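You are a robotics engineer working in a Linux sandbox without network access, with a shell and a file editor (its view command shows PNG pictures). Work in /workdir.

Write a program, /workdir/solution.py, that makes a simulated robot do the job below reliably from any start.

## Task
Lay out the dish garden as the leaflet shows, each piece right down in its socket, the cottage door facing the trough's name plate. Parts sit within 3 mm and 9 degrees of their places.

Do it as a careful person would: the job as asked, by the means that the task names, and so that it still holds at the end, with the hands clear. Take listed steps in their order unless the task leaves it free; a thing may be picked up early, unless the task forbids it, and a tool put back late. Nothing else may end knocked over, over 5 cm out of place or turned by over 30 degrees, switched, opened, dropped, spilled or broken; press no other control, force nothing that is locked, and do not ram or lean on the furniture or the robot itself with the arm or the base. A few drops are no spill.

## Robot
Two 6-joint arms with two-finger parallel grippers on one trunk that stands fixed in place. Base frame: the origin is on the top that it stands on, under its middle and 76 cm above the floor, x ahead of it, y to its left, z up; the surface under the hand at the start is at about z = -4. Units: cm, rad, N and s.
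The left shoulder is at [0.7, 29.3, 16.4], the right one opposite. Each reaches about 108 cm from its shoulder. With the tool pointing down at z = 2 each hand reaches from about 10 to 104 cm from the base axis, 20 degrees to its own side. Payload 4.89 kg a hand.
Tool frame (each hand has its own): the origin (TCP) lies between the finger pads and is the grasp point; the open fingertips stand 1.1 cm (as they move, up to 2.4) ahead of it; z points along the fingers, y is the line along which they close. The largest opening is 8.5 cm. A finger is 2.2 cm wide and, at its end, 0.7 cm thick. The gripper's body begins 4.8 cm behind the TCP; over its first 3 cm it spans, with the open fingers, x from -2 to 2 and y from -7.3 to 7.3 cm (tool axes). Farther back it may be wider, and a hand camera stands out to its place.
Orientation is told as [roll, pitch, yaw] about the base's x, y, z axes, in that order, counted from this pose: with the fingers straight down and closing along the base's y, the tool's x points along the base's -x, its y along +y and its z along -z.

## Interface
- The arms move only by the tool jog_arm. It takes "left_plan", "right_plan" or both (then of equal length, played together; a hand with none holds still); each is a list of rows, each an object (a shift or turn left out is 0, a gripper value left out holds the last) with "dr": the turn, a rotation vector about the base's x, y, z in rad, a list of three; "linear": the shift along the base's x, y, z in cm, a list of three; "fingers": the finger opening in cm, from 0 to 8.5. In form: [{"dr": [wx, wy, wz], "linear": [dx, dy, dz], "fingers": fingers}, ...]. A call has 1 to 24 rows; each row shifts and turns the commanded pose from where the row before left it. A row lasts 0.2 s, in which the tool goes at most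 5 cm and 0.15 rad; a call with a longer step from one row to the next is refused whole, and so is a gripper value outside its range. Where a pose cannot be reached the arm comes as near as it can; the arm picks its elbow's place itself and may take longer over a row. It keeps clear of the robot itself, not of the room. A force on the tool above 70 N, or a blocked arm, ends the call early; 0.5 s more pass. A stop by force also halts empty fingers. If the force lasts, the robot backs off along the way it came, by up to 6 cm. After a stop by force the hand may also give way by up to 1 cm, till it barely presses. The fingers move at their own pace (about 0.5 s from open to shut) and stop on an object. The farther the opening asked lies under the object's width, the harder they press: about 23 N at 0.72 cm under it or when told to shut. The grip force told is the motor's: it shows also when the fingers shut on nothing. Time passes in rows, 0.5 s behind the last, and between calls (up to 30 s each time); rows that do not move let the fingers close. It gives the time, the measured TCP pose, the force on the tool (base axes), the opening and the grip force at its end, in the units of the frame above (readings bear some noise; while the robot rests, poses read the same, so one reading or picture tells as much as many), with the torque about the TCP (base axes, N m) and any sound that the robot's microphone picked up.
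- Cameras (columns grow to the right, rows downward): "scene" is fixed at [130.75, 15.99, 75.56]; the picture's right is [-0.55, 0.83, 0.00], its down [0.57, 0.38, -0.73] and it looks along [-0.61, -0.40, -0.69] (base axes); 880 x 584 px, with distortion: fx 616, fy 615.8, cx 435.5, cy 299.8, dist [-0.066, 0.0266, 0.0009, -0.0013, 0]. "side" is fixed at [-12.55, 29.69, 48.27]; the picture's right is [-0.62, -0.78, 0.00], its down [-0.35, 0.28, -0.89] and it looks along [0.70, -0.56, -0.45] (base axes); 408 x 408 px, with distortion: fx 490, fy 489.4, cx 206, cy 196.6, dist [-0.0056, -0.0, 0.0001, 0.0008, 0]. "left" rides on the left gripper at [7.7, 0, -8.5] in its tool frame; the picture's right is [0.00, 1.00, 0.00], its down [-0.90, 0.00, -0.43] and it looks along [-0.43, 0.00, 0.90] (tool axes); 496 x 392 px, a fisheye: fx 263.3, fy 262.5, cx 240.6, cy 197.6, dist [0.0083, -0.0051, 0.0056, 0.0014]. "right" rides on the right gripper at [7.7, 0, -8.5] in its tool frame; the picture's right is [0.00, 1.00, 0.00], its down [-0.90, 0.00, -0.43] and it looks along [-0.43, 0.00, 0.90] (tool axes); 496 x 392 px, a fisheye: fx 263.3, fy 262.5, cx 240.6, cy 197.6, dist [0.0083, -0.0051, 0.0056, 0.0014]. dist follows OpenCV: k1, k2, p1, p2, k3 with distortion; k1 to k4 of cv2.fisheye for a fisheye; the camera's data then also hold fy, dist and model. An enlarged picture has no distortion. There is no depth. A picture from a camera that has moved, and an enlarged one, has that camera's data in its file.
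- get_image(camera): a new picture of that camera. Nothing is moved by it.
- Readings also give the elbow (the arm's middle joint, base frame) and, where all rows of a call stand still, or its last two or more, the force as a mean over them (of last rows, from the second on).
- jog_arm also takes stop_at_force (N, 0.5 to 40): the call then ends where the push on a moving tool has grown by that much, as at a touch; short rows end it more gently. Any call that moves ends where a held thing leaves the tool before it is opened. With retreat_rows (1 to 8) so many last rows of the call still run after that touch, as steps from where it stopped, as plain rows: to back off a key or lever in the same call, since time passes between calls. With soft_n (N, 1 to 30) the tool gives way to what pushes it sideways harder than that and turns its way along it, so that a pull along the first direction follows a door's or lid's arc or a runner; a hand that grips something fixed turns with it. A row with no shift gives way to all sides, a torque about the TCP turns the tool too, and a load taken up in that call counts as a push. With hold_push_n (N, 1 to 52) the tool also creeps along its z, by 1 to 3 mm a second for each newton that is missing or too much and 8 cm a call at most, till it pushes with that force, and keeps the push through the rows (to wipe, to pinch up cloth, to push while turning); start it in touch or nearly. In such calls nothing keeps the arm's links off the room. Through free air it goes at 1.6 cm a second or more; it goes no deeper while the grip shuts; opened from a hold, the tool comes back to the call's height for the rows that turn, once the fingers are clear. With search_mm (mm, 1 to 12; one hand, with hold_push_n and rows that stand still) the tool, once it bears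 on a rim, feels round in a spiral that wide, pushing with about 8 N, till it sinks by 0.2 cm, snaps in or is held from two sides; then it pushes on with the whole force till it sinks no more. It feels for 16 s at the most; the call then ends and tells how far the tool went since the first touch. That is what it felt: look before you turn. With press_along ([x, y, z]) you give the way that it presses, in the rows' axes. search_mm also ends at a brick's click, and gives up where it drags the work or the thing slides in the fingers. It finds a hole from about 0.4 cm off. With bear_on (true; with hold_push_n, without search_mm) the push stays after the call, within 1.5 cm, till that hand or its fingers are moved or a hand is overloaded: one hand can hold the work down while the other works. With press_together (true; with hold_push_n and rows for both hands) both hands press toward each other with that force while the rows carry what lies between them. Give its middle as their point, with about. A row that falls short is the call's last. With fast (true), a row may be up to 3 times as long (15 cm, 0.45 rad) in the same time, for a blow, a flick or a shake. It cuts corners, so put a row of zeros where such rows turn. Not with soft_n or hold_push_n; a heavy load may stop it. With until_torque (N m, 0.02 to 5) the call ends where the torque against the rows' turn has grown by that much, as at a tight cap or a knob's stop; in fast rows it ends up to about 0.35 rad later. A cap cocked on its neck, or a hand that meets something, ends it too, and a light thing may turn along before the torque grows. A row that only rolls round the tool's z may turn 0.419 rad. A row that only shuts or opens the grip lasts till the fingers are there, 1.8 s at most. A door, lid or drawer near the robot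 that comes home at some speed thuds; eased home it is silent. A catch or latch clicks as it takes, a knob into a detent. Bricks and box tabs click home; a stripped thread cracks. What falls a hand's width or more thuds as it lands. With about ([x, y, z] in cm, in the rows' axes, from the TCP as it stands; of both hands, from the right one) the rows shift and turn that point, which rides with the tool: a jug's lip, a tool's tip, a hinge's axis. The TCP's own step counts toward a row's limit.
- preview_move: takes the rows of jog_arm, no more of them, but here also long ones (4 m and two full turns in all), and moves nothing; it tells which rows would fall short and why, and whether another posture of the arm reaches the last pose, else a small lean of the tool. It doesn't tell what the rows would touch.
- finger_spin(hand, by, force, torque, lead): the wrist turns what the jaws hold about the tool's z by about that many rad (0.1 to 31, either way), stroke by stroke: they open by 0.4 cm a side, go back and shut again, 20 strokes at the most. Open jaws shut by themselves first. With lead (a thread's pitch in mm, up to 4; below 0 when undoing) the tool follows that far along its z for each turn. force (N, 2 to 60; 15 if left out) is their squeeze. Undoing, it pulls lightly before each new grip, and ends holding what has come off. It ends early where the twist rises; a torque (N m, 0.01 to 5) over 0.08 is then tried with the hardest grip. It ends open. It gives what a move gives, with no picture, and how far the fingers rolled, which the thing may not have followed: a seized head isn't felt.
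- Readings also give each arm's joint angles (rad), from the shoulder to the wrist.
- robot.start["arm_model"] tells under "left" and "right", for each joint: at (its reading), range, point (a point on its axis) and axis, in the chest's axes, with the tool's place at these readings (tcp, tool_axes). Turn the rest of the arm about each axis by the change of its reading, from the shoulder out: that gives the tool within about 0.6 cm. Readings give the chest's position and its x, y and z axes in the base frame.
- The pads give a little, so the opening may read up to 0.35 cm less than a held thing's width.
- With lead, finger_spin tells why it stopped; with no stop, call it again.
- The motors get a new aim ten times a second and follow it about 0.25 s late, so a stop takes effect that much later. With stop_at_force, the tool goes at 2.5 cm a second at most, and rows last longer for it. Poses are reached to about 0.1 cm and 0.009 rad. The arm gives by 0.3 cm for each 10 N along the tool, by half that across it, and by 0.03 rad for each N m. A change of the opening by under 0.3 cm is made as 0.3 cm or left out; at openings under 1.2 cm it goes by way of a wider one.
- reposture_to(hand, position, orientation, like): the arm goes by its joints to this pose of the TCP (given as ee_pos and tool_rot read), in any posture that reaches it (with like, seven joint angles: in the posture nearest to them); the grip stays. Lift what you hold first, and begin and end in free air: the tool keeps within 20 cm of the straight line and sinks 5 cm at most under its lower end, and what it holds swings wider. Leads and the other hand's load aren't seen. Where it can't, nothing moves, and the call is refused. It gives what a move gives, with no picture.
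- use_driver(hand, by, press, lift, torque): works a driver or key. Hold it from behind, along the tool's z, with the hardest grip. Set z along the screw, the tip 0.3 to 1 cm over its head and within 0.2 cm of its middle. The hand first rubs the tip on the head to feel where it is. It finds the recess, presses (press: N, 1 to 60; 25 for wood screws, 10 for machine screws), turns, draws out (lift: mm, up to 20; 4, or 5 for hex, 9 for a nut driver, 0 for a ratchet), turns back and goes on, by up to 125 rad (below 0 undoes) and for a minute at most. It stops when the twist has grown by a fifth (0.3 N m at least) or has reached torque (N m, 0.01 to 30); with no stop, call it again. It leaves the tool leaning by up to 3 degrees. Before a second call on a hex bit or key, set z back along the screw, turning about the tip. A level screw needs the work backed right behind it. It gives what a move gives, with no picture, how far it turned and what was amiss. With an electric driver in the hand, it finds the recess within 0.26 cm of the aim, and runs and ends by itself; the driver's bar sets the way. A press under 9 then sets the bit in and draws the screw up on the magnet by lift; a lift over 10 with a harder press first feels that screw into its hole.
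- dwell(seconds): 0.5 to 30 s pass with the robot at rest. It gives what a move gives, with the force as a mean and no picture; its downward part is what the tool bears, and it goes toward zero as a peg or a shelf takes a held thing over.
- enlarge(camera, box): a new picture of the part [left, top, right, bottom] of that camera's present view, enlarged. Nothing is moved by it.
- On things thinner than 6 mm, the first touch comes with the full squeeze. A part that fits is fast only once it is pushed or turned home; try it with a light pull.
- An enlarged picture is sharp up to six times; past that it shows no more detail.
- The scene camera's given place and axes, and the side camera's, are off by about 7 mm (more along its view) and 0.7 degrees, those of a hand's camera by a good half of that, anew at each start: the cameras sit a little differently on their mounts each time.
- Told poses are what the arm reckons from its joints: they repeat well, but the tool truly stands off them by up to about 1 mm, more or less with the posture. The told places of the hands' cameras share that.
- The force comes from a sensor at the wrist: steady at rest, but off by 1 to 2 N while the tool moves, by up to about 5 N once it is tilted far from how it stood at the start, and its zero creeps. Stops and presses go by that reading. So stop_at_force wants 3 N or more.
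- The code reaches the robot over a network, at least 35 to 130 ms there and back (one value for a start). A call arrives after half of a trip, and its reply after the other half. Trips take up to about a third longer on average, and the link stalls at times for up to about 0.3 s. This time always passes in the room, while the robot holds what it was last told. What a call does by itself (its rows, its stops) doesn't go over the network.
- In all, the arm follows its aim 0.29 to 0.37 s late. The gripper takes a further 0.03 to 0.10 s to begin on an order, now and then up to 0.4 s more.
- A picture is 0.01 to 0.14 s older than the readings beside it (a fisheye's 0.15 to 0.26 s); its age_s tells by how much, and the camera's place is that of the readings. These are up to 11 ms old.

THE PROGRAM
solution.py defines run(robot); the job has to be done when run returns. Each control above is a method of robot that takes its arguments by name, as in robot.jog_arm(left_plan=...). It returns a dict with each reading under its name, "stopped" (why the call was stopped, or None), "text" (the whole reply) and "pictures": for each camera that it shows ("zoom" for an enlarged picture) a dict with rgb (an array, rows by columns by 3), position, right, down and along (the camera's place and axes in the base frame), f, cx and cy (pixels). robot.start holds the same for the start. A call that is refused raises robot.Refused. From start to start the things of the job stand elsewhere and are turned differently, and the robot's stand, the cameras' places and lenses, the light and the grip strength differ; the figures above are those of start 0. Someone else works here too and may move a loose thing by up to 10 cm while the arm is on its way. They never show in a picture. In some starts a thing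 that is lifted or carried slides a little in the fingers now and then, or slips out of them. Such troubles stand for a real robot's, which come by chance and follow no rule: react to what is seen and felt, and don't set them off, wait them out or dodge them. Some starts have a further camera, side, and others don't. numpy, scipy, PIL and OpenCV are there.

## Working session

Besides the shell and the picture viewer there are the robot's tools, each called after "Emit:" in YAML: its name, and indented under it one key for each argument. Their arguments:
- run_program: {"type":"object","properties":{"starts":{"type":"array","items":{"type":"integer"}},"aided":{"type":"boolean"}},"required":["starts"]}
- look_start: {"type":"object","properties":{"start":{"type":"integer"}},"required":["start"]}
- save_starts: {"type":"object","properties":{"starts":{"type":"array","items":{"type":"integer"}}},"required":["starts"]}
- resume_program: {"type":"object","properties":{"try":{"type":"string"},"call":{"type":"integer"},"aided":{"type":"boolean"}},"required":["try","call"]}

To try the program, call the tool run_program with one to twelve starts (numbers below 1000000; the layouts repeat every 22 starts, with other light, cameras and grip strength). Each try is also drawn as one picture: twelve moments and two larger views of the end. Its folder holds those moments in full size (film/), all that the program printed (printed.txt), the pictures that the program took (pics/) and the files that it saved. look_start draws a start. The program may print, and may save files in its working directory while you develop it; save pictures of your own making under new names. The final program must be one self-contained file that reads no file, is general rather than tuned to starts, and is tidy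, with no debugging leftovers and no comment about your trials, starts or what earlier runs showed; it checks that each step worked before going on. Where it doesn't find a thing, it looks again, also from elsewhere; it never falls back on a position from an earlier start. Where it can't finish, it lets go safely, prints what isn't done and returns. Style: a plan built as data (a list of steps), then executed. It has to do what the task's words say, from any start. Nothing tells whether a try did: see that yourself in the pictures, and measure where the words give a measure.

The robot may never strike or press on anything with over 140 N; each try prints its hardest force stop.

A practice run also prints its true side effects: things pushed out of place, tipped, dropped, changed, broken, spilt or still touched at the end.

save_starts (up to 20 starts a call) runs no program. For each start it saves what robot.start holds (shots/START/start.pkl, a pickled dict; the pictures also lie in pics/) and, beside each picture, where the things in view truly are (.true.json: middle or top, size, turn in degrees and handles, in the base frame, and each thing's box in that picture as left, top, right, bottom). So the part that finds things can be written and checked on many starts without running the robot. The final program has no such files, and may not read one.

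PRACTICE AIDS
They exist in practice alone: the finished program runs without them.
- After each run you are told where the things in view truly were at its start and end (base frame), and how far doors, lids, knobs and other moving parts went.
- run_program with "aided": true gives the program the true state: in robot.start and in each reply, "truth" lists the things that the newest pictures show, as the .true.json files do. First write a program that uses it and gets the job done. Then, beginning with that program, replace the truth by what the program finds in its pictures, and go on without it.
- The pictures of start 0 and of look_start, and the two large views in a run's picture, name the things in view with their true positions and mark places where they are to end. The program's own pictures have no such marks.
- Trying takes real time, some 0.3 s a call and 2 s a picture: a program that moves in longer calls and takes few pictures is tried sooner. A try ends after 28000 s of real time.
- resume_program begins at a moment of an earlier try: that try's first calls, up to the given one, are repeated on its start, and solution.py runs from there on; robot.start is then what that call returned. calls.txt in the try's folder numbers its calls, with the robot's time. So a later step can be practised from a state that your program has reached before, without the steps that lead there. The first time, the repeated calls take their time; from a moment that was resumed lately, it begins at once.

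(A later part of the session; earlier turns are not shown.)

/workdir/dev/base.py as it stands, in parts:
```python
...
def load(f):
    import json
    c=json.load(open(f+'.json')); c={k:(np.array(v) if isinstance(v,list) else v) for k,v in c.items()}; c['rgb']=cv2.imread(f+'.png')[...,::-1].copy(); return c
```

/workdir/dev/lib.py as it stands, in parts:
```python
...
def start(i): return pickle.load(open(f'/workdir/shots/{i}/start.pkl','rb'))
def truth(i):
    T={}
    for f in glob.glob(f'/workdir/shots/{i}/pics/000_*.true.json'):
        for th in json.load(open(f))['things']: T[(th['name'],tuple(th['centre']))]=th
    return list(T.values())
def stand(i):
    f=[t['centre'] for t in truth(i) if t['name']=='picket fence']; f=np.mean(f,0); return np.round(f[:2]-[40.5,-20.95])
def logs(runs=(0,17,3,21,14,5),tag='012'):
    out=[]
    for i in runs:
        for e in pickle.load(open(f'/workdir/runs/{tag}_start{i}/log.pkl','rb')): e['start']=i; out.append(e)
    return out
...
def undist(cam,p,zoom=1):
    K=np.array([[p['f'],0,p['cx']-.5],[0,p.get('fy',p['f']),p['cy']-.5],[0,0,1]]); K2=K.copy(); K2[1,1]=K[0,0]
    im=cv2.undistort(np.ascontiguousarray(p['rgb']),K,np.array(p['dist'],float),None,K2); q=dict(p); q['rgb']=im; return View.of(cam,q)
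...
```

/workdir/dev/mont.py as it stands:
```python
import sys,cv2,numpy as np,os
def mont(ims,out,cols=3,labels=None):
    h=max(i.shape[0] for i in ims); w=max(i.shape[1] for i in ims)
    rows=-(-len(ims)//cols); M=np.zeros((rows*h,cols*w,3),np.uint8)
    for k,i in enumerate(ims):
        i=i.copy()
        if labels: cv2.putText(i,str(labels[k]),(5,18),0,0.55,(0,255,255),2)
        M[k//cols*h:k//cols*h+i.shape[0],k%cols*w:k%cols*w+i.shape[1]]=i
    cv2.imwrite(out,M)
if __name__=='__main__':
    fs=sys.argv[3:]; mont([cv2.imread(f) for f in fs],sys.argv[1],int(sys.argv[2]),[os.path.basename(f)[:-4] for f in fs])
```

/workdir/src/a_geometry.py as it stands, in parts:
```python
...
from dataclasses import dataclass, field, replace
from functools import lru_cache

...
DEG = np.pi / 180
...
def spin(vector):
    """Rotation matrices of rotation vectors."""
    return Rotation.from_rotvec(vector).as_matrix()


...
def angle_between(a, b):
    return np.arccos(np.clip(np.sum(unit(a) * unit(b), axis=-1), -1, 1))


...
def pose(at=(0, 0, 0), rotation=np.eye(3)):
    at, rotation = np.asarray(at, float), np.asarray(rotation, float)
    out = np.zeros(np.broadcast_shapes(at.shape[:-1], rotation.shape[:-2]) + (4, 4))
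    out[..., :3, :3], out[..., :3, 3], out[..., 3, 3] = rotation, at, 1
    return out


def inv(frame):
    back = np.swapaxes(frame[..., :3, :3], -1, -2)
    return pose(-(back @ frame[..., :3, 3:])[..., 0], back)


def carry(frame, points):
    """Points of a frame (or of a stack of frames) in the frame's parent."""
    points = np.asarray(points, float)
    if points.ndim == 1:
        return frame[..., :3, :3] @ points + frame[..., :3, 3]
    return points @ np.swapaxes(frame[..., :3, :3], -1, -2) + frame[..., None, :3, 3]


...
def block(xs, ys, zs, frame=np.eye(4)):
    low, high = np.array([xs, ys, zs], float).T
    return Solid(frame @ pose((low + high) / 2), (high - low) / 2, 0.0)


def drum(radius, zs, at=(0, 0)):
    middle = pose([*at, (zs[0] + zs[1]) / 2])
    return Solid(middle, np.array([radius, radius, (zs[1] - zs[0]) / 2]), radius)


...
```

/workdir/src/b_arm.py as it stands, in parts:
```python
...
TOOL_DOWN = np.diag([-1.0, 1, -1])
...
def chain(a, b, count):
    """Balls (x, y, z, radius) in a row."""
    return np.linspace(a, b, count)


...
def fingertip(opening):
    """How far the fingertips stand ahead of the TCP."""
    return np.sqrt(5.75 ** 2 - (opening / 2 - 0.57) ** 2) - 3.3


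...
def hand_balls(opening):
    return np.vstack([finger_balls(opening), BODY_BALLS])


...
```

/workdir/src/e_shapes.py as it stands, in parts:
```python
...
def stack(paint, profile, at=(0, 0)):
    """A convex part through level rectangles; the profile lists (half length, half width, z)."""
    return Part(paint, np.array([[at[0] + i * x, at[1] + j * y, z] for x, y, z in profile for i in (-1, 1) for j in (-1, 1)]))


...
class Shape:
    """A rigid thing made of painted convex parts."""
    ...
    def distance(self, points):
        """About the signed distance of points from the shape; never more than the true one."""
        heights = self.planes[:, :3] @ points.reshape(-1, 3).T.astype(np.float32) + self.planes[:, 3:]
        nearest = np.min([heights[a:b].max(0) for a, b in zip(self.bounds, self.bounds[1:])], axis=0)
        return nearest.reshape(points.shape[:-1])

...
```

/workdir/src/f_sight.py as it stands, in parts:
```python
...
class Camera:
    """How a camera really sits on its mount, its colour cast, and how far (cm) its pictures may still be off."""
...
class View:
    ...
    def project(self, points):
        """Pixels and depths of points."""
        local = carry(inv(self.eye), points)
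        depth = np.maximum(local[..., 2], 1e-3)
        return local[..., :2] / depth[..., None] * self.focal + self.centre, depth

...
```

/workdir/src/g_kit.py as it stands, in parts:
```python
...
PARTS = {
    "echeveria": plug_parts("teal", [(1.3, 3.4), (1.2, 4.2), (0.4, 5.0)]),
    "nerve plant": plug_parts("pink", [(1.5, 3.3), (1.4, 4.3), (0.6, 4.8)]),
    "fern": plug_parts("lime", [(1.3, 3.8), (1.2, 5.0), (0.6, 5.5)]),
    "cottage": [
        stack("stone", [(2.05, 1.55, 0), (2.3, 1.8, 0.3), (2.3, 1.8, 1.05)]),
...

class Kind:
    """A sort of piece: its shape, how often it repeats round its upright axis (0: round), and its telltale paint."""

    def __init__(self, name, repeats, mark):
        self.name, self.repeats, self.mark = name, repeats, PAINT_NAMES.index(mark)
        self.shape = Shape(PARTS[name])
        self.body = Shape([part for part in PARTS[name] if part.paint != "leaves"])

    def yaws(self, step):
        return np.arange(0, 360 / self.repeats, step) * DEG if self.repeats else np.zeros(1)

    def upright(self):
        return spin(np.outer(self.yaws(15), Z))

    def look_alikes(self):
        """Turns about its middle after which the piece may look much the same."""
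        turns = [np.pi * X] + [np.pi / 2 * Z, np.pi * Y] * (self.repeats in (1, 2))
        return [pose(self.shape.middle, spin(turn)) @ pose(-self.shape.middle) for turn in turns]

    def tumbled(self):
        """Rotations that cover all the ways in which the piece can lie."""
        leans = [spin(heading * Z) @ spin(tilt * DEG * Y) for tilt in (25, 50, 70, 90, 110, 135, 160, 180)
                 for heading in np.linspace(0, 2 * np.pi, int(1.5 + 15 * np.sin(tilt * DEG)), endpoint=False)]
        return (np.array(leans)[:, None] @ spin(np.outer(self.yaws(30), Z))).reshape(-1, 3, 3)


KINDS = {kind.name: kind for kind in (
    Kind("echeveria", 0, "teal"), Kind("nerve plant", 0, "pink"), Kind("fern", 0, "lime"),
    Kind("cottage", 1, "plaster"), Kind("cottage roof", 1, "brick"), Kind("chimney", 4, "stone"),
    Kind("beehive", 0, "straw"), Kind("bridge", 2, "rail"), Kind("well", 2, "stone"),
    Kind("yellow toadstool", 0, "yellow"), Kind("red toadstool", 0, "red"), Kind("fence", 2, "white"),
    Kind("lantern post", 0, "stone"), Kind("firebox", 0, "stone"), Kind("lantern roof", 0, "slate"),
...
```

View /workdir/start0/pics/000_scene.png

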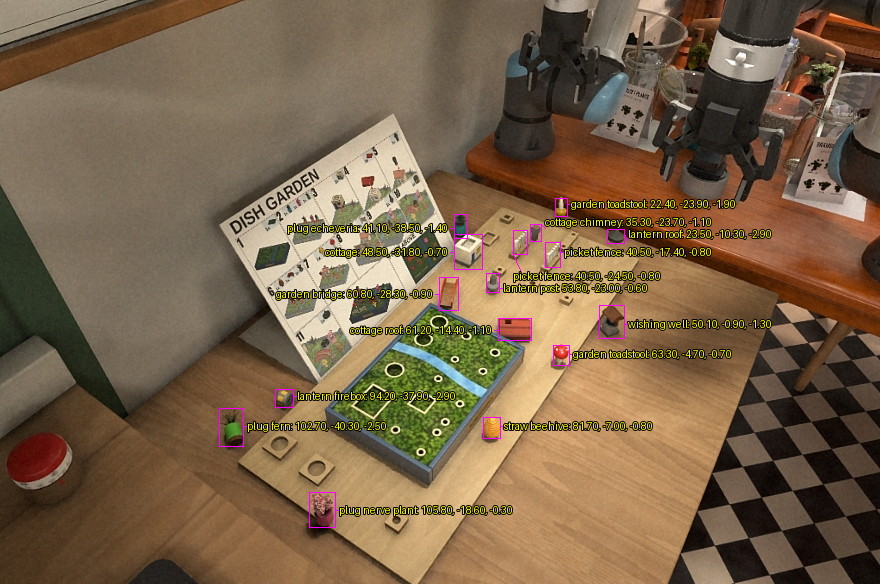

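```bash
cd /workdir; cp solution.py dev/solution_collect.py; cat > solution.py <<'EOF'
import numpy as np, pickle
def proj(c,P):
    P=np.asarray(P,float)-c['position']; V=np.stack([P@c['right'],P@c['down'],P@c['along']],-1)
    x,y=V[...,0]/V[...,2],V[...,1]/V[...,2]
    k=c['dist']; r2=x*x+y*y; g=1+k[0]*r2+k[1]*r2*r2
    return np.stack([c['f']*x*g+c['cx'],c['f']*y*g+c['cy']],-1)
def run(robot):
    sc=robot.start['pictures']['scene']
    P=np.array([[x,y,z] for x in (41,90) for y,z in ((-33,-4),(-56,23))])
    uv=proj(sc,P)
    r=robot.enlarge(camera='scene',box=[int(v) for v in [*np.maximum(uv.min(0),0),*np.minimum(uv.max(0),[879,583])]])
    pickle.dump(r['pictures']['zoom'],open('leaf.pkl','wb'))
EOF
ls runs | tail -3; ls shots/1/pics; cat shots/1/pics/000_scene.true.json | head -c 1500
```

```text
012_start21
012_start3
012_start5
000_left.json
000_left.png
000_left.true.json
000_right.json
000_right.png
000_right.true.json
000_scene.json
000_scene.png
000_scene.true.json
000_side.json
000_side.png
000_side.true.json
{"time_s": 0.0, "things": [{"name": "cottage", "centre": [36.9, -44.4, -1.9], "size": [4.6, 3.6, 4.2], "yaw": 130.0, "tilt": 0, "foot_top_z": [-4.0, 0.2], "box": [474, 192, 500, 223]}, {"name": "cottage roof", "centre": [50.0, -11.9, -1.1], "size": [5.4, 4.4, 3.3], "yaw": 136.0, "tilt": 0, "foot_top_z": [-2.8, 0.5], "box": [558, 308, 597, 331]}, {"name": "cottage chimney", "centre": [52.0, -17.9, -1.1], "size": [1.4, 1.4, 3.4], "yaw": -129.0, "tilt": 0, "foot_top_z": [-2.8, 0.6], "box": [534, 292, 545, 313]}, {"name": "plug fern", "centre": [83.2, -10.7, 0.1], "size": [3.7, 3.3, 5.9], "yaw": 139.0, "tilt": 0, "foot_top_z": [-2.8, 3.1], "box": [401, 402, 431, 447]}, {"name": "garden toadstool", "centre": [29.6, -10.9, -0.7], "size": [2.5, 2.5, 4.2], "yaw":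 146.0, "tilt": 0, "foot_top_z": [-2.8, 1.5], "box": [654, 251, 670, 276]}, {"name": "picket fence", "centre": [35.5, -29.5, -0.8], "size": [4.6, 0.6, 4.0], "yaw": -180.0, "tilt": 0, "foot_top_z": [-2.8, 1.2], "box": [543, 218, 563, 243]}, {"name": "wishing well", "centre": [54.6, -33.0, -0.1], "size": [3.0, 2.6, 5.3], "yaw": -2.0, "tilt": 0, "foot_top_z": [-2.8, 2.5], "box": [448, 247, 472, 282]}, {"name": "plug nerve plant", "centre": [104.7, -41.7, -1.5], "size": [3.3, 3.3, 4.9], "yaw": -125.0, "tilt": 0, "foot_top_z": [-4.0, 0.9], "box": [138, 369, 165, 403]}, {"name": "lantern post", "centre": [22.1, -37.2, -1.8], "size": [2.4, 2.4, 4.3], "yaw": -67.0, "tilt": 0, "foot_top_z": [-4.0, 0.3], "box": [561, 185, 574, 205]}, {
```

```bash
cd /workdir; cat > dev/t19.py <<'EOF'
exec(open('/workdir/dev/lib.py').read())
ims=[]
for i in range(22):
    s=start(i); v=undist(Camera('scene',.2),s['pictures']['scene']); T=pose(O+[*stand(i),0])
    F=T@pose([0,-15.6,-4],spin(2.085*X))
    u,w=np.meshgrid(np.linspace(10,-34,528),np.linspace(31,0,372))
    P=carry(F,np.stack([u,w,0*u],-1).reshape(-1,3)).reshape(*u.shape,3)
    px=v.project(P)[0].astype(np.float32)
    im=cv2.remap(v.rgb[...,::-1].copy(),px[...,0],px[...,1],cv2.INTER_CUBIC)
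    cv2.putText(im,str(i),(5,20),0,.7,(0,255,0),2); ims.append(im)
cv2.imwrite('v/leaf_a.png',np.vstack([np.hstack(ims[k:k+3]) for k in (0,3,6)]))
EOF
python dev/t19.py
```

```text
(no output)
```

View /workdir/v/leaf_a.png

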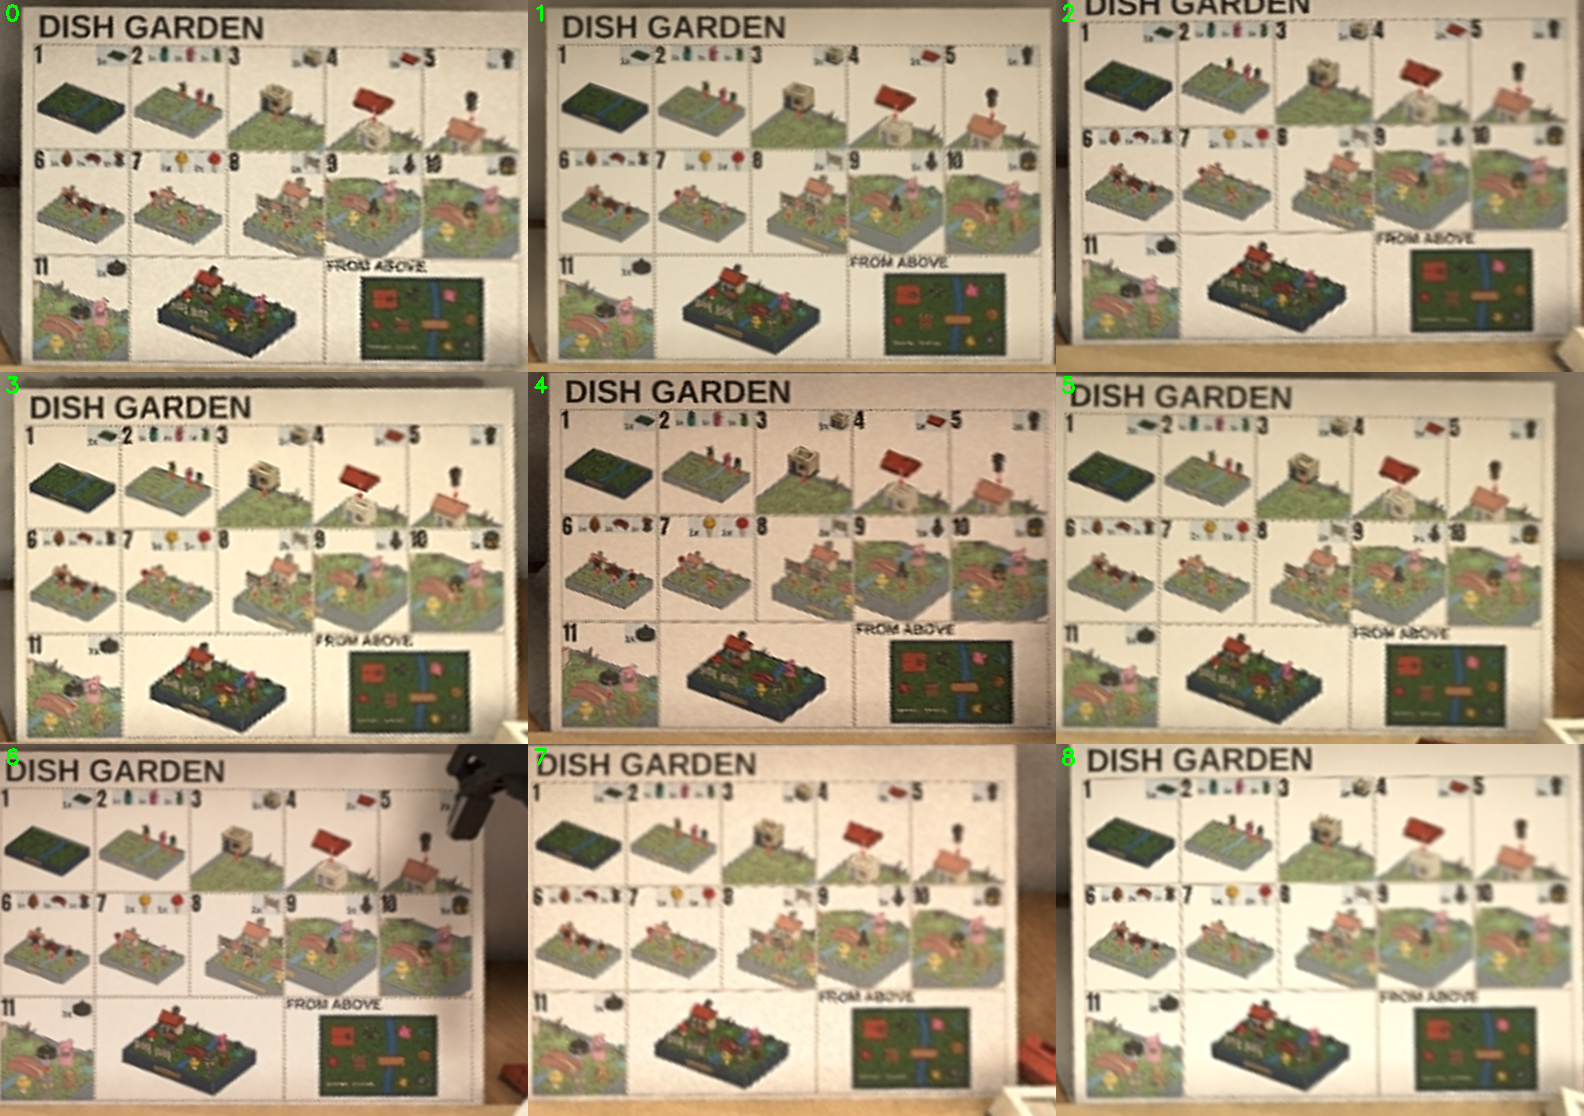

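```bash
cd /workdir; cp dev/solution_collect.py solution.py; cat >> dev/t19.py <<'EOF'
c=[im[250:372,310:528] for im in ims[9:]]+[ims[0][250:372,310:528]]*2
cv2.imwrite('v/leaf_b.png',np.vstack([np.hstack(c[k:k+5]) for k in (0,5,10)]))
EOF
python dev/t19.py
```

```text
(no output)
```

View /workdir/v/leaf_b.png

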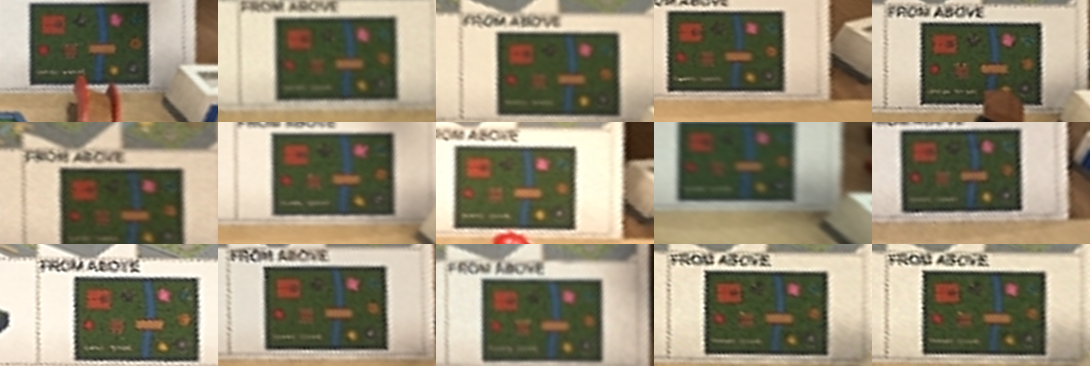

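```bash
cd /workdir; cat > dev/t20.py <<'EOF'
exec(open('/workdir/dev/lib.py').read())
for i in range(22):
    T=truth(i); o=O+[*stand(i),0]
    print(i,len(T),'; '.join(f"{t['name']} {(t['centre']-o).round(1)} tilt {t['tilt']} z{t['foot_top_z']}" for t in T if t['tilt']>3))
print([ (t['name'],t['size']) for t in truth(1)])
P=np.array([t['centre']-O-[*stand(i),0] for i in range(22) for t in truth(i)])
print(P.min(0),P.max(0))
im=np.full((900,1000,3),255,np.uint8); f=lambda p:(int((p[0]+62)*10),int((46-p[1])*10))
for xs,ys in((TABLE_X,TABLE_Y),(BOARD_X,BOARD_Y),(TROUGH_X,TROUGH_Y),((-33.4,9.6),(-37,-15.6))): cv2.rectangle(im,f((xs[0],ys[0])),f((xs[1],ys[1])),(0,0,0),1)
for x,y,a,b,_ in HOLDERS: cv2.rectangle(im,f((x-a,y-b)),f((x+a,y+b)),(200,0,0),1)
for i in range(22):
    for t in truth(i):
        p=t['centre']-O-[*stand(i),0]; cv2.circle(im,f(p),4,(0,0,255) if t['tilt']>3 else (0,150,0),-1)
cv2.imwrite('v/map.png',im)
EOF
python dev/t20.py
```

```text
0 16 plug fern [ 22.9 -21.   -2.5] tilt 85 z[-5.3, 0.2]; lantern firebox [ 14.4 -18.6  -2.9] tilt 90 z[-4.4, -1.3]; garden toadstool [-57.4  -4.6  -1.9] tilt 163 z[-4.4, 0.5]
1 16 
2 16 garden bridge [-30.9  17.4  -2.6] tilt 94 z[-4.0, -1.2]
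3 16 cottage roof [-34.3  18.   -2.2] tilt 11 z[-4.3, -0.2]; plug nerve plant [26.4 19.8 -2.6] tilt 87 z[-4.9, -0.3]; garden bridge [-50.4  14.6  -2.1] tilt 10 z[-4.2, 0.0]
4 16 lantern roof [-50.8  17.8  -2.3] tilt 23 z[-4.1, -0.6]
5 16 lantern post [-37.2  21.   -3. ] tilt 107 z[-5.2, -0.8]; lantern firebox [-4.6 18.7 -2.9] tilt 90 z[-4.2, -1.5]; lantern roof [-31.4  17.1  -2.2] tilt 33 z[-4.4, 0.0]
6 16 
7 16 cottage roof [-37.9 -17.8  -2.1] tilt 9 z[-4.3, 0.0]
8 16 cottage roof [-53.2  -5.9  -2.1] tilt 9 z[-4.3, 0.0]; lantern firebox [16.8 18.4 -2.9] tilt 90 z[-4.2, -1.5]; straw beehive [ 13.3 -20.6  -2.8] tilt 106 z[-4.8, -0.8]
9 16 lantern roof [-26.   17.2  -2.2] tilt 31 z[-4.4, -0.1]
10 16 plug nerve plant [31.3 -2.5 -2.5] tilt 87 z[-4.7, -0.3]
11 16 plug fern [29.2  6.7 -2.8] tilt 86 z[-5.4, -0.1]; plug nerve plant [ 23.3 -19.7  -2.5] tilt 87 z[-4.7, -0.3]; garden bridge [-42.2  18.   -1.5] tilt 15 z[-4.2, 1.2]
12 16 
13 16 
14 16 cottage [-40.1 -20.1  -2.2] tilt 90 z[-4.0, -0.4]; straw beehive [ 7.4 23.2 -2.8] tilt 106 z[-4.8, -0.8]
15 16 plug nerve plant [ 22.3 -20.1  -2.6] tilt 87 z[-4.9, -0.3]; lantern firebox [ 15.7 -17.5  -2.4] tilt 35 z[-4.3, -0.4]
16 16 garden bridge [-51.4  -9.3  -2. ] tilt 51 z[-4.9, 0.8]; lantern firebox [-3.  19.6 -2.9] tilt 90 z[-4.5, -1.3]
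17 16 cottage roof [-41.7 -17.8  -2.1] tilt 9 z[-4.3, 0.0]; wishing well [-46.5 -22.4  -2.7] tilt 90 z[-4.0, -1.4]; lantern roof [-52.2  -3.4  -2.1] tilt 38 z[-4.3, 0.1]
18 16 lantern post [-56.6  14.1  -3. ] tilt 107 z[-5.0, -1.0]
19 16 lantern post [-42.8  20.3  -3. ] tilt 107 z[-5.2, -0.8]
20 16 cottage roof [-49.7  18.3  -2.2] tilt 14 z[-4.3, -0.1]; plug nerve plant [ 8.5 21.7 -2.6] tilt 86 z[-4.6, -0.6]; straw beehive [-3.6 23.1 -2.8] tilt 106 z[-5.1, -0.5]
21 16 plug fern [13.8 20.3 -2.6] tilt 85 z[-4.7, -0.5]; lantern post [-56.9  -4.9  -3. ] tilt 107 z[-5.0, -1.0]; garden bridge [-36.8  15.2  -1.5] tilt 15 z[-4.2, 1.2]; plug echeveria [-50.4 -21.   -2.6] tilt 88 z[-4.3, -0.9]; lantern roof [-50.8  17.2  -2.2] tilt 30 z[-4.2, -0.2]
[('cottage', [4.6, 3.6, 4.2]), ('cottage roof', [5.4, 4.4, 3.3]), ('cottage chimney', [1.4, 1.4, 3.4]), ('plug fern', [3.7, 3.3, 5.9]), ('garden toadstool', [2.5, 2.5, 4.2]), ('picket fence', [4.6, 0.6, 4.0]), ('wishing well', [3.0, 2.6, 5.3]), ('plug nerve plant', [3.3, 3.3, 4.9]), ('lantern post', [2.4, 2.4, 4.3]), ('picket fence', [4.6, 0.6, 4.0]), ('garden bridge', [6.2, 2.4, 3.8]), ('lantern firebox', [2.3, 2.3, 2.4]), ('garden toadstool', [2.5, 2.5, 4.2]), ('plug echeveria', [2.9, 2.6, 5.2]), ('lantern roof', [3.4, 3.4, 2.2]), ('straw beehive', [2.6, 2.6, 4.1])]
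[-57.4  -25.62  -3.  ] [31.3  23.17  9.3 ]
```

View /workdir/v/map.png

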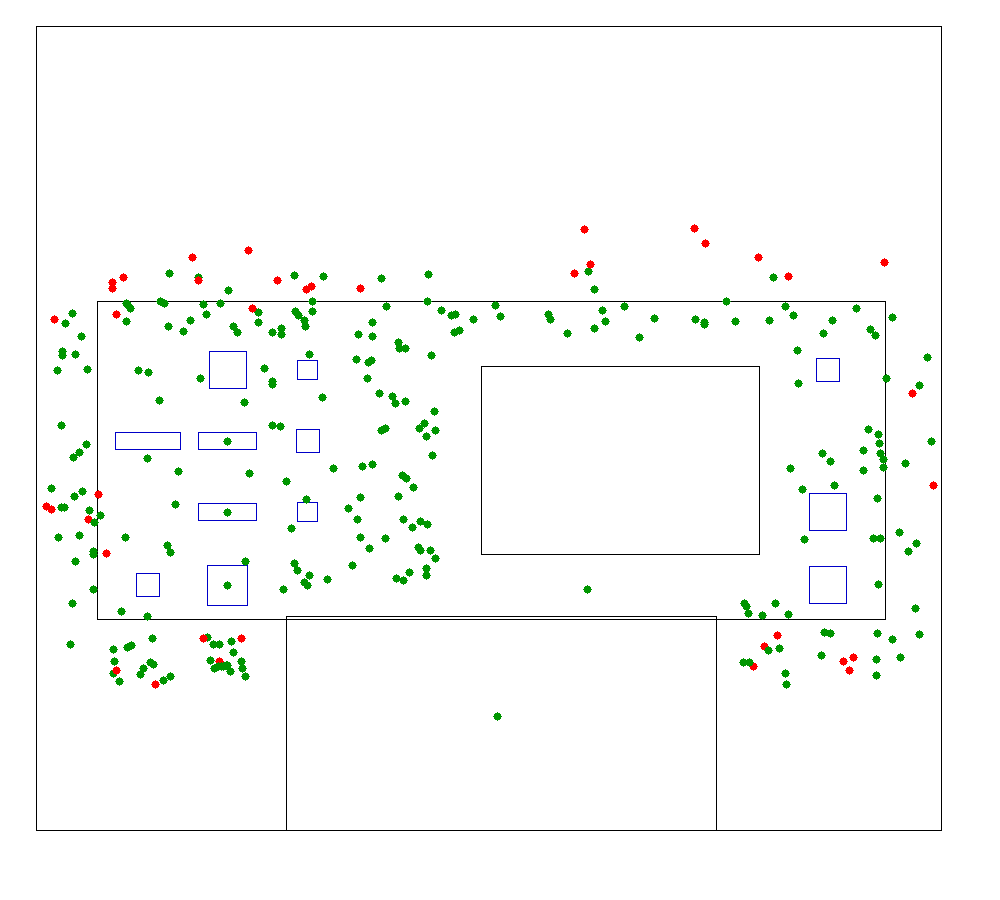

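```bash
cd /workdir; mkdir -p snap; cp -r src snap/src_01; python - <<'EOF'
import re
p='src/g_kit.py'; s=open(p).read()
i=s.index('class Kind:')
s=s[:i]+'''# Two faces by which a piece can be pinched: the yaw of the closing line from the piece's y, the width
# between them, their half length and heights, and the opening that passes all that is above them.
Pinch = namedtuple("Pinch", "yaw width half zs span")
PLUG_PINCHES = [Pinch(0, 2.4, 0, (0.5, 2.86), 4.2)]
CAP_PINCHES = [Pinch(0, 2.5, 0, (2.8, 3.3), 3.5)]
PINCHES = {
    "echeveria": PLUG_PINCHES, "nerve plant": PLUG_PINCHES, "fern": PLUG_PINCHES,
    "cottage": [Pinch(yaw, 3.6, 2.3, (0.3, 4.2), 4.7) for yaw in (0, 180)]
    + [Pinch(yaw, 4.6, 1.8, (0.3, 4.2), 5.7) for yaw in (90, 270)],
    "cottage roof": [Pinch(yaw, 4.4, 2.7, (0.7, 1.5), 5.5) for yaw in (0, 180)]
    + [Pinch(yaw, 5.4, 1.3, (0.7, 2.3), 6.5) for yaw in (90, 270)],
    "chimney": [Pinch(0, 1.4, 0.7, (2.0, 3.4), 2.5)],
    "beehive": [Pinch(0, 2.6, 0, (1.17, 1.96), 3.6)],
    "bridge": [Pinch(0, 2.42, 1.5, (2.2, 3.6), 3.5), Pinch(90, 6.2, 1.1, (1.4, 3.0), 7.3)],
    "well": [Pinch(0, 2.6, 0, (0.9, 4.1), 3.7), Pinch(90, 3.0, 0.6, (4.0, 4.7), 4.1)],
    "yellow toadstool": CAP_PINCHES, "red toadstool": CAP_PINCHES,
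    "fence": [Pinch(0, 0.44, 1.4, (1.5, 3.7), 2.0), Pinch(90, 4.6, 0, (0, 4.0), 5.6)],
    "lantern post": [Pinch(0, 1.2, 0, (2.12, 3.6), 2.3), Pinch(0, 2.4, 0, (1.2, 1.73), 3.4)],
    "firebox": [Pinch(0, 2.3, 0, (0, 1.8), 3.3)],
    "lantern roof": [Pinch(0, 3.4, 0, (0, 0.8), 4.4)],
}
PAD_HALF, PAD_LENGTH = 1.1, 3.75
Holds = namedtuple("Holds", "pinch tools costs")


def holds_of(body, pinch):
    """Tool poses, in the piece's frame, in which the pads take that pinch, each with a cost for being infirm."""
    tip, middle = fingertip(pinch.width), np.array([0, 0, np.mean(pinch.zs)])
    axes = spin(np.outer(np.arange(-170, 181, 10) * DEG, Y)) @ TOOL_DOWN
    on_pad = np.array([[x, 0, tip - bite] for x in (-0.6, 0, 0.6) for bite in (-0.4, 0, 0.25, 0.55, 0.9, 1.4)])
    tools = (pose(middle, axes)[:, None] @ pose(-on_pad)).reshape(-1, 4, 4)
    face = np.array([[x, 0, z] for x in np.linspace(-pinch.half, pinch.half, 15) for z in np.linspace(*pinch.zs, 15)])
    x, _, z = np.moveaxis(carry(inv(tools), face), -1, 0)
    inside = np.clip(np.minimum(PAD_HALF - np.abs(x), PAD_LENGTH / 2 - np.abs(z - tip + PAD_LENGTH / 2)), 0, 0.6)
    cover = inside.sum(1) + 1e-9
    costs = 1 - cover / cover.max() + 0.4 * np.abs(inside @ face[:, 0]) / cover + 2 * (0.6 - inside.max(1))
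    tools = pose(rotation=spin(pinch.yaw * DEG * Z)) @ tools
    balls = np.vstack([hand_balls(pinch.width + 0.15)] + [
        chain([x, y, tip + 0.2, 0], [x, y, tip - PAD_LENGTH, 0], 9)
        for x in np.linspace(-1.3, 1.3, 7) for y in np.array([-1, 1]) * (pinch.width / 2 + 0.09)])
    tools, costs = tools[inside.max(1) > 0.3], costs[inside.max(1) > 0.3]
    free = np.array([np.all(body.distance(carry(tool, balls[:, :3])) > balls[:, 3]) for tool in tools])
    return Holds(pinch, tools[free], costs[free])


def bulk_of(corners):
    """An upright drum or block round these corners, whichever is smaller."""
    low, high = corners.min(0), corners.max(0)
    middle = (low + high)[:2] / 2
    radius = np.linalg.norm(corners[:, :2] - middle, axis=1).max()
    if np.pi * radius ** 2 < np.prod((high - low)[:2]):
        return drum(radius, (low[2], high[2]), middle)
    return block(*zip(low, high))


class Kind:
    """A sort of piece: its shape, how often it repeats round its upright axis (0: round), and its telltale paint."""

    def __init__(self, name, repeats, mark):
        self.name, self.repeats, self.mark = name, repeats, PAINT_NAMES.index(mark)
        parts = PARTS[name]
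        self.shape = Shape(parts)
        self.body = Shape([part for part in parts if part.paint != "leaves"])
        self.bulk = [bulk_of(part.corners) for part in parts] if len(parts) < 7 else [bulk_of(self.shape.corners)]
        self.same = pose(rotation=spin(np.outer(np.linspace(0, 2 * np.pi, repeats or 24, endpoint=False), Z)))

    @cached_property
    def holds(self):
        return [holds_of(self.body, pinch) for pinch in PINCHES[self.name]]
'''+s[s.index('\n    def yaws(self'):]
open(p,'w').write(s)
p='src/a_geometry.py'; s=open(p).read()
s=s.replace('from functools import lru_cache','from functools import cached_property, lru_cache')
open(p,'w').write(s)
EOF
cat > dev/t21.py <<'EOF'
exec(open('/workdir/dev/lib.py').read())
for k in KINDS.values():
    t=time.time(); H=k.holds
    print(k.name,[(len(h.tools),sorted(set(np.round(np.degrees(angle_between(h.tools[:,:3,2],-Z))).astype(int)))[::4]) for h in H],round(time.time()-t,2),len(k.bulk))
L=logs((21,0))
ims=[]
for e in L:
    t=e['tag']
    if isinstance(t,dict) and 'plug' in t['name'] and e['cam']!='scene': ims.append(cv2.resize(e['pic']['rgb'][...,::-1],(330,330)))
print(len(ims)); cv2.imwrite('v/a.png',np.vstack([np.hstack(ims[k:k+4]) for k in (0,4,8) if len(ims)>=k+4]))
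EOF
python dev/t21.py | sed 's/np.int64//g'
```

```text
echeveria [(534, [(0), (40), (80), (120), (160)])] 0.03 3
nerve plant [(534, [(0), (40), (80), (120), (160)])] 0.03 3
fern [(534, [(0), (40), (80), (120), (160)])] 0.03 3
cottage [(648, [(0), (40), (80), (120), (160)]), (648, [(0), (40), (80), (120), (160)]), (648, [(0), (40), (80), (120), (160)]), (648, [(0), (40), (80), (120), (160)])] 0.1 5
cottage roof [(614, [(0), (40), (80), (120), (160)]), (614, [(0), (40), (80), (120), (160)]), (648, [(0), (40), (80), (120), (160)]), (648, [(0), (40), (80), (120), (160)])] 0.08 3
chimney [(643, [(0), (40), (80), (120), (160)])] 0.02 3
beehive [(472, [(0), (40), (80), (120), (160)])] 0.03 2
bridge [(645, [(0), (40), (80), (120), (160)]), (648, [(0), (40), (80), (120), (160)])] 0.11 1
well [(534, [(0), (40), (80), (120), (160)]), (540, [(0), (40), (80), (120), (160)])] 0.05 6
yellow toadstool [(414, [(0), (40), (80), (120), (160)])] 0.03 3
red toadstool [(414, [(0), (40), (80), (120), (160)])] 0.03 3
fence [(568, [(0), (40), (80), (120), (160)]), (526, [(0), (40), (80), (120), (160)])] 0.06 1
lantern post [(90, [(0), (40), (80)]), (414, [(0), (40), (80), (120), (160)])] 0.05 4
firebox [(522, [(0), (40), (80), (120), (160)])] 0.03 4
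lantern roof [(472, [(0), (40), (80), (120), (160)])] 0.02 2
12
```

View /workdir/v/a.png

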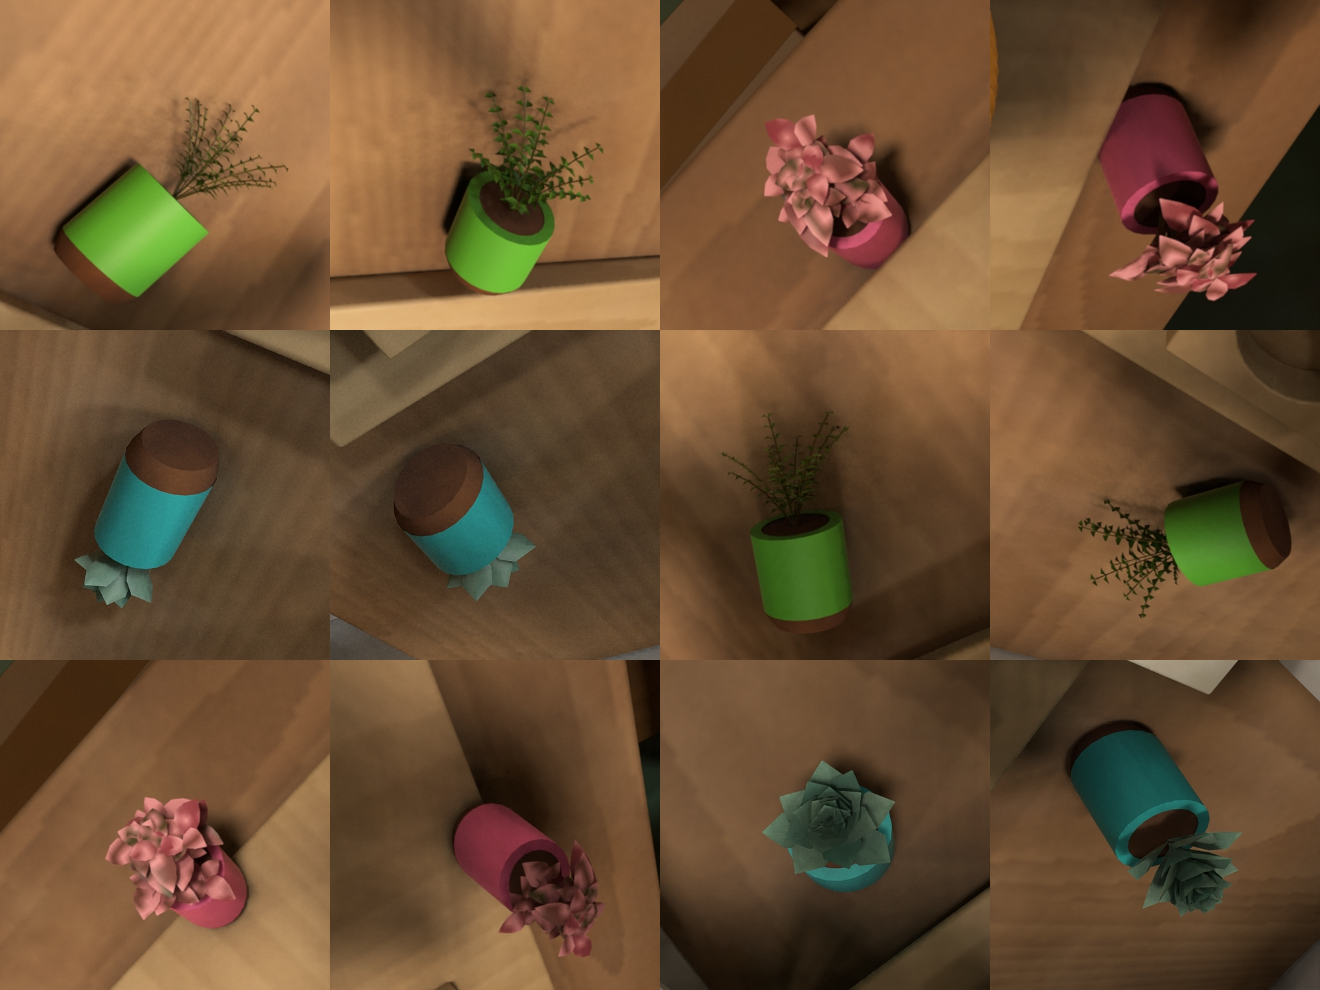

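```bash
cd /workdir; head -30 runs/012_start0/out.txt | cut -c1-200; ls runs/012_start0 | head; sed -n 1,12p runs/012_start0/calls.txt | cut -c1-300; python - <<'EOF'
import pickle
L=pickle.load(open('/workdir/runs/012_start0/log.pkl','rb'))
print({k:v for k,v in L[30]['state'].items()})
print({k:v for k,v in L[30]['pic'].items() if k!='rgb'})
s=pickle.load(open('/workdir/shots/0/start.pkl','rb'))
print({c:{k:v for k,v in p.items() if k!='rgb'} for c,p in s['pictures'].items()})
EOF
```

```text
left 10 rows; q err [-0.003  0.    -0.001 -0.002 -0.004  0.003] pos err [-0.03  0.   -0.03] rot err [-0.004  0.002  0.006] t 2.7 6
right 46 rows; q err [ 0.002 -0.001  0.001  0.002  0.006 -0.002] pos err [-0.01 -0.06  0.  ] rot err [-0.005 -0.004  0.002] t 15.8 71
right 33 rows; q err [-0.003  0.     0.002 -0.    -0.004 -0.006] pos err [-0.02 -0.06 -0.04] rot err [ 0.001 -0.002  0.003] t 23.8 86
right 35 rows; q err [-0.002 -0.002  0.005  0.003 -0.003 -0.003] pos err [-0.02 -0.06 -0.01] rot err [0.003 0.    0.002] t 32.4 104
right 15 rows; q err [-0.001 -0.002  0.003  0.001 -0.004 -0.002] pos err [-0.   -0.07 -0.02] rot err [ 0.003  0.001 -0.   ] t 36.2 114
right 38 rows; q err [-0.001 -0.001  0.    -0.004  0.001  0.004] pos err [-0.02 -0.07 -0.02] rot err [ 0.001  0.    -0.003] t 45.4 134
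right 13 rows; q err [-0.     0.001  0.003  0.003  0.002  0.001] pos err [-0.01 -0.11 -0.02] rot err [ 0.    -0.003 -0.003] t 48.8 141
right 17 rows; q err [ 0.001 -0.001  0.003  0.003  0.004 -0.003] pos err [-0.05 -0.04  0.04] rot err [-0.004 -0.001  0.   ] t 53.0 151
right 30 rows; q err [-0.001 -0.007  0.011  0.009 -0.005 -0.002] pos err [-0.04 -0.08  0.04] rot err [ 0.004 -0.003  0.002] t 60.5 165
right 38 rows; q err [-0.001 -0.005  0.007  0.003 -0.002 -0.002] pos err [-0.02 -0.08  0.03] rot err [-0.001  0.003  0.002] t 69.6 182
right 24 rows; q err [-0.002 -0.003  0.001 -0.003 -0.004 -0.   ] pos err [-0.   -0.08  0.14] rot err [0.004 0.001 0.002] t 75.2 192
right 18 rows; q err [-0.001 -0.002 -0.001 -0.006  0.     0.   ] pos err [-0.   -0.09  0.07] rot err [-0.001  0.003 -0.003] t 79.7 201
right 14 rows; q err [ 0.001  0.    -0.001 -0.002  0.003 -0.001] pos err [ 0.03 -0.05  0.09] rot err [-0.004  0.002 -0.   ] t 83.3 208
right 14 rows; q err [-0.    -0.003  0.004  0.005 -0.004 -0.005] pos err [ 0.01 -0.02  0.04] rot err [0.004 0.    0.003] t 86.9 216
right 9 rows; q err [ 0.    -0.001 -0.    -0.001 -0.     0.002] pos err [ 0.01 -0.05  0.09] rot err [ 0.001  0.001 -0.002] t 89.7 223
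left 24 rows; q err [ 0.    -0.001  0.006  0.01  -0.001  0.003] pos err [-0.01 -0.04 -0.08] rot err [-0.002 -0.003  0.002] t 95.2 232
left 6 rows; q err [-0.001  0.     0.002  0.004  0.     0.006] pos err [-0.02 -0.03 -0.01] rot err [-0.001  0.002  0.003] t 97.2 239
left 12 rows; q err [-0.002  0.001 -0.004 -0.006 -0.003  0.002] pos err [-0.01 -0.    0.03] rot err [0.    0.005 0.002] t 100.4 246
left 15 rows; q err [-0.001 -0.003  0.006  0.005 -0.002  0.   ] pos err [-0.07 -0.03 -0.01] rot err [-0.001 -0.001 -0.   ] t 104.3 254
left 18 rows; q err [ 0.001 -0.002  0.002  0.002  0.001 -0.001] pos err [-0.05 -0.03  0.  ] rot err [ 0.001 -0.002 -0.002] t 108.7 262
left 5 rows; q err [ 0.001 -0.001  0.001  0.002  0.001 -0.001] pos err [-0.07 -0.04  0.01] rot err [ 0.001 -0.002 -0.002] t 110.5 268
left 13 rows; q err [ 0.001  0.    -0.002 -0.     0.004  0.   ] pos err [-0.01 -0.05 -0.  ] rot err [ 0.002 -0.001 -0.001] t 113.9 274
left 13 rows; q err [ 0.     0.003 -0.005 -0.003 -0.001  0.004] pos err [-0.02 -0.08  0.02] rot err [-0.001  0.002  0.005] t 117.3 281
left 7 rows; q err [ 0.001  0.002 -0.003 -0.002 -0.004 -0.001] pos err [-0.03 -0.04 -0.02] rot err [-0.003  0.004  0.002] t 119.6 287
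left 12 rows; q err [-0.    -0.001  0.001 -0.    -0.003 -0.   ] pos err [-0.01 -0.01  0.03] rot err [-0.002  0.003  0.001] t 122.8 295
left 6 rows; q err [-0.    -0.001 -0.001 -0.005  0.001  0.001] pos err [-0.05 -0.    0.02] rot err [0.002 0.003 0.   ] t 124.8 300
left 6 rows; q err [ 0.    -0.    -0.002 -0.005  0.     0.002] pos err [-0.03 -0.02  0.02] rot err [0.002 0.003 0.001] t 126.8 306
left 4 rows; q err [ 0.001 -0.001 -0.004 -0.005  0.001  0.004] pos err [-0.03 -0.05 -0.01] rot err [0.002 0.003 0.   ] t 128.4 310
left 5 rows; q err [ 0.001  0.001  0.     0.004 -0.001  0.001] pos err [-0.01 -0.05 -0.05] rot err [-0.002  0.    -0.   ] t 130.2 314
left 15 rows; q err [ 0.001  0.001 -0.002 -0.002 -0.001  0.002] pos err [-0.06 -0.03 -0.02] rot err [0.001 0.003 0.001] t 134.1 322
calls.txt
film
film.png
log.pkl
out.txt
pics
printed.txt
solution.py
1 2.7 s jog_arm
2 2.8 s enlarge
3 2.9 s enlarge
4 3.0 s enlarge
5 3.2 s enlarge
6 3.3 s enlarge
7 3.4 s enlarge
8 3.6 s enlarge
9 3.7 s enlarge
10 3.9 s enlarge
11 4.1 s enlarge
12 4.2 s enlarge
{'stopped': None, 'clock': 86.9, 'left_ee_pos': [44.99, 39.96, 21.96], 'left_tool_rot': [-0.003, 0.001, -0.503], 'left_force': [0.0, 0.2, 0.3], 'left_mean force': [-0.15, 0.21, 0.44], 'left_moment': [-0.02, 0.0, 0.0], 'left_opening': 5.03, 'left_grasp_force': 0.1, 'left_joint angles': [-0.3, -0.257, 0.0, 2.121, 1.861, 1.569, -0.801], 'left_elbow': [-4.09, 38.07, 57.49], 'right_ee_pos': [82.69, 1.39, 11.69], 'right_tool_rot': [0.004, -0.957, -0.786], 'right_force': [0.9, 1.0, 0.1], 'right_mean force': [1.06, 0.86, 0.1], 'right_moment': [-0.11, 0.05, -0.16], 'right_opening': 5.0, 'right_grasp_force': 0.1, 'right_joint angles': [0.583, 1.08, 0.0, 0.845, 2.208, 2.498, 1.223], 'right_elbow': [36.91, -20.82, 36.39], "right joints allow a turn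 about the tool's z of": [1.745, -4.189], 'chest position': [0.0, -0.01, 16.41], 'chest axes': [[1.0, 0.0, 0.0], [0.0, 1.0, 0.0], [0.0, 0.0, 1.0]]}
{'position': array([74.68,  9.37, 10.3 ]), 'right': array([0.7049, 0.7093, 0.002 ]), 'down': array([ 0.118 , -0.1201,  0.9857]), 'along': array([ 0.6994, -0.6946, -0.1684]), 'f': 960.4, 'cx': 634.2, 'cy': 719.2, 'age_s': 0.213}
{'scene': {'position': array([130.75,  15.99,  75.56]), 'right': array([-0.5506,  0.8348,  0.    ]), 'down': array([ 0.5736,  0.3783, -0.7266]), 'along': array([-0.6065, -0.4001, -0.6871]), 'f': 616.0, 'cx': 435.5, 'cy': 299.8, 'fy': 615.8, 'dist': array([-0.066 ,  0.0266,  0.0009, -0.0013,  0.    ]), 'model': 'radial', 'age_s': 0.114}, 'right': {'position': array([ 20.63, -26.58,  34.95]), 'right': array([-4.e-04,  1.e+00,  3.e-04]), 'down': array([9.027e-01, 3.000e-04, 4.304e-01]), 'along': array([ 4.304e-01,  4.000e-04, -9.027e-01]), 'f': 263.3, 'cx': 240.6, 'cy': 197.6, 'fy': 262.5, 'dist': array([ 0.0083, -0.0051,  0.0056,  0.0014]), 'model': 'fisheye', 'age_s': 0.222}, 'left': {'position': array([47.91,  6.93, 41.51]), 'right': array([4.e-04, 1.e+00, 5.e-04]), 'down': array([ 9.014e-01, -5.000e-04,  4.329e-01]), 'along': array([ 4.329e-01,  3.000e-04, -9.014e-01]), 'f': 263.3, 'cx': 240.6, 'cy': 197.6, 'fy': 262.5, 'dist': array([ 0.0083, -0.0051,  0.0056,  0.0014]), 'model': 'fisheye', 'age_s': 0.222}, 'side': {'position': array([-12.55,  29.69,  48.27]), 'right': array([-0.6234, -0.7819,  0.    ]), 'down': array([-0.349 ,  0.2782, -0.8949]), 'along': array([ 0.6997, -0.5579, -0.4463]), 'f': 490.0, 'cx': 206.0, 'cy': 196.6, 'fy': 489.4, 'dist': array([-0.0056, -0.    ,  0.0001,  0.0008,  0.    ]), 'model': 'radial', 'age_s': 0.103}}
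```

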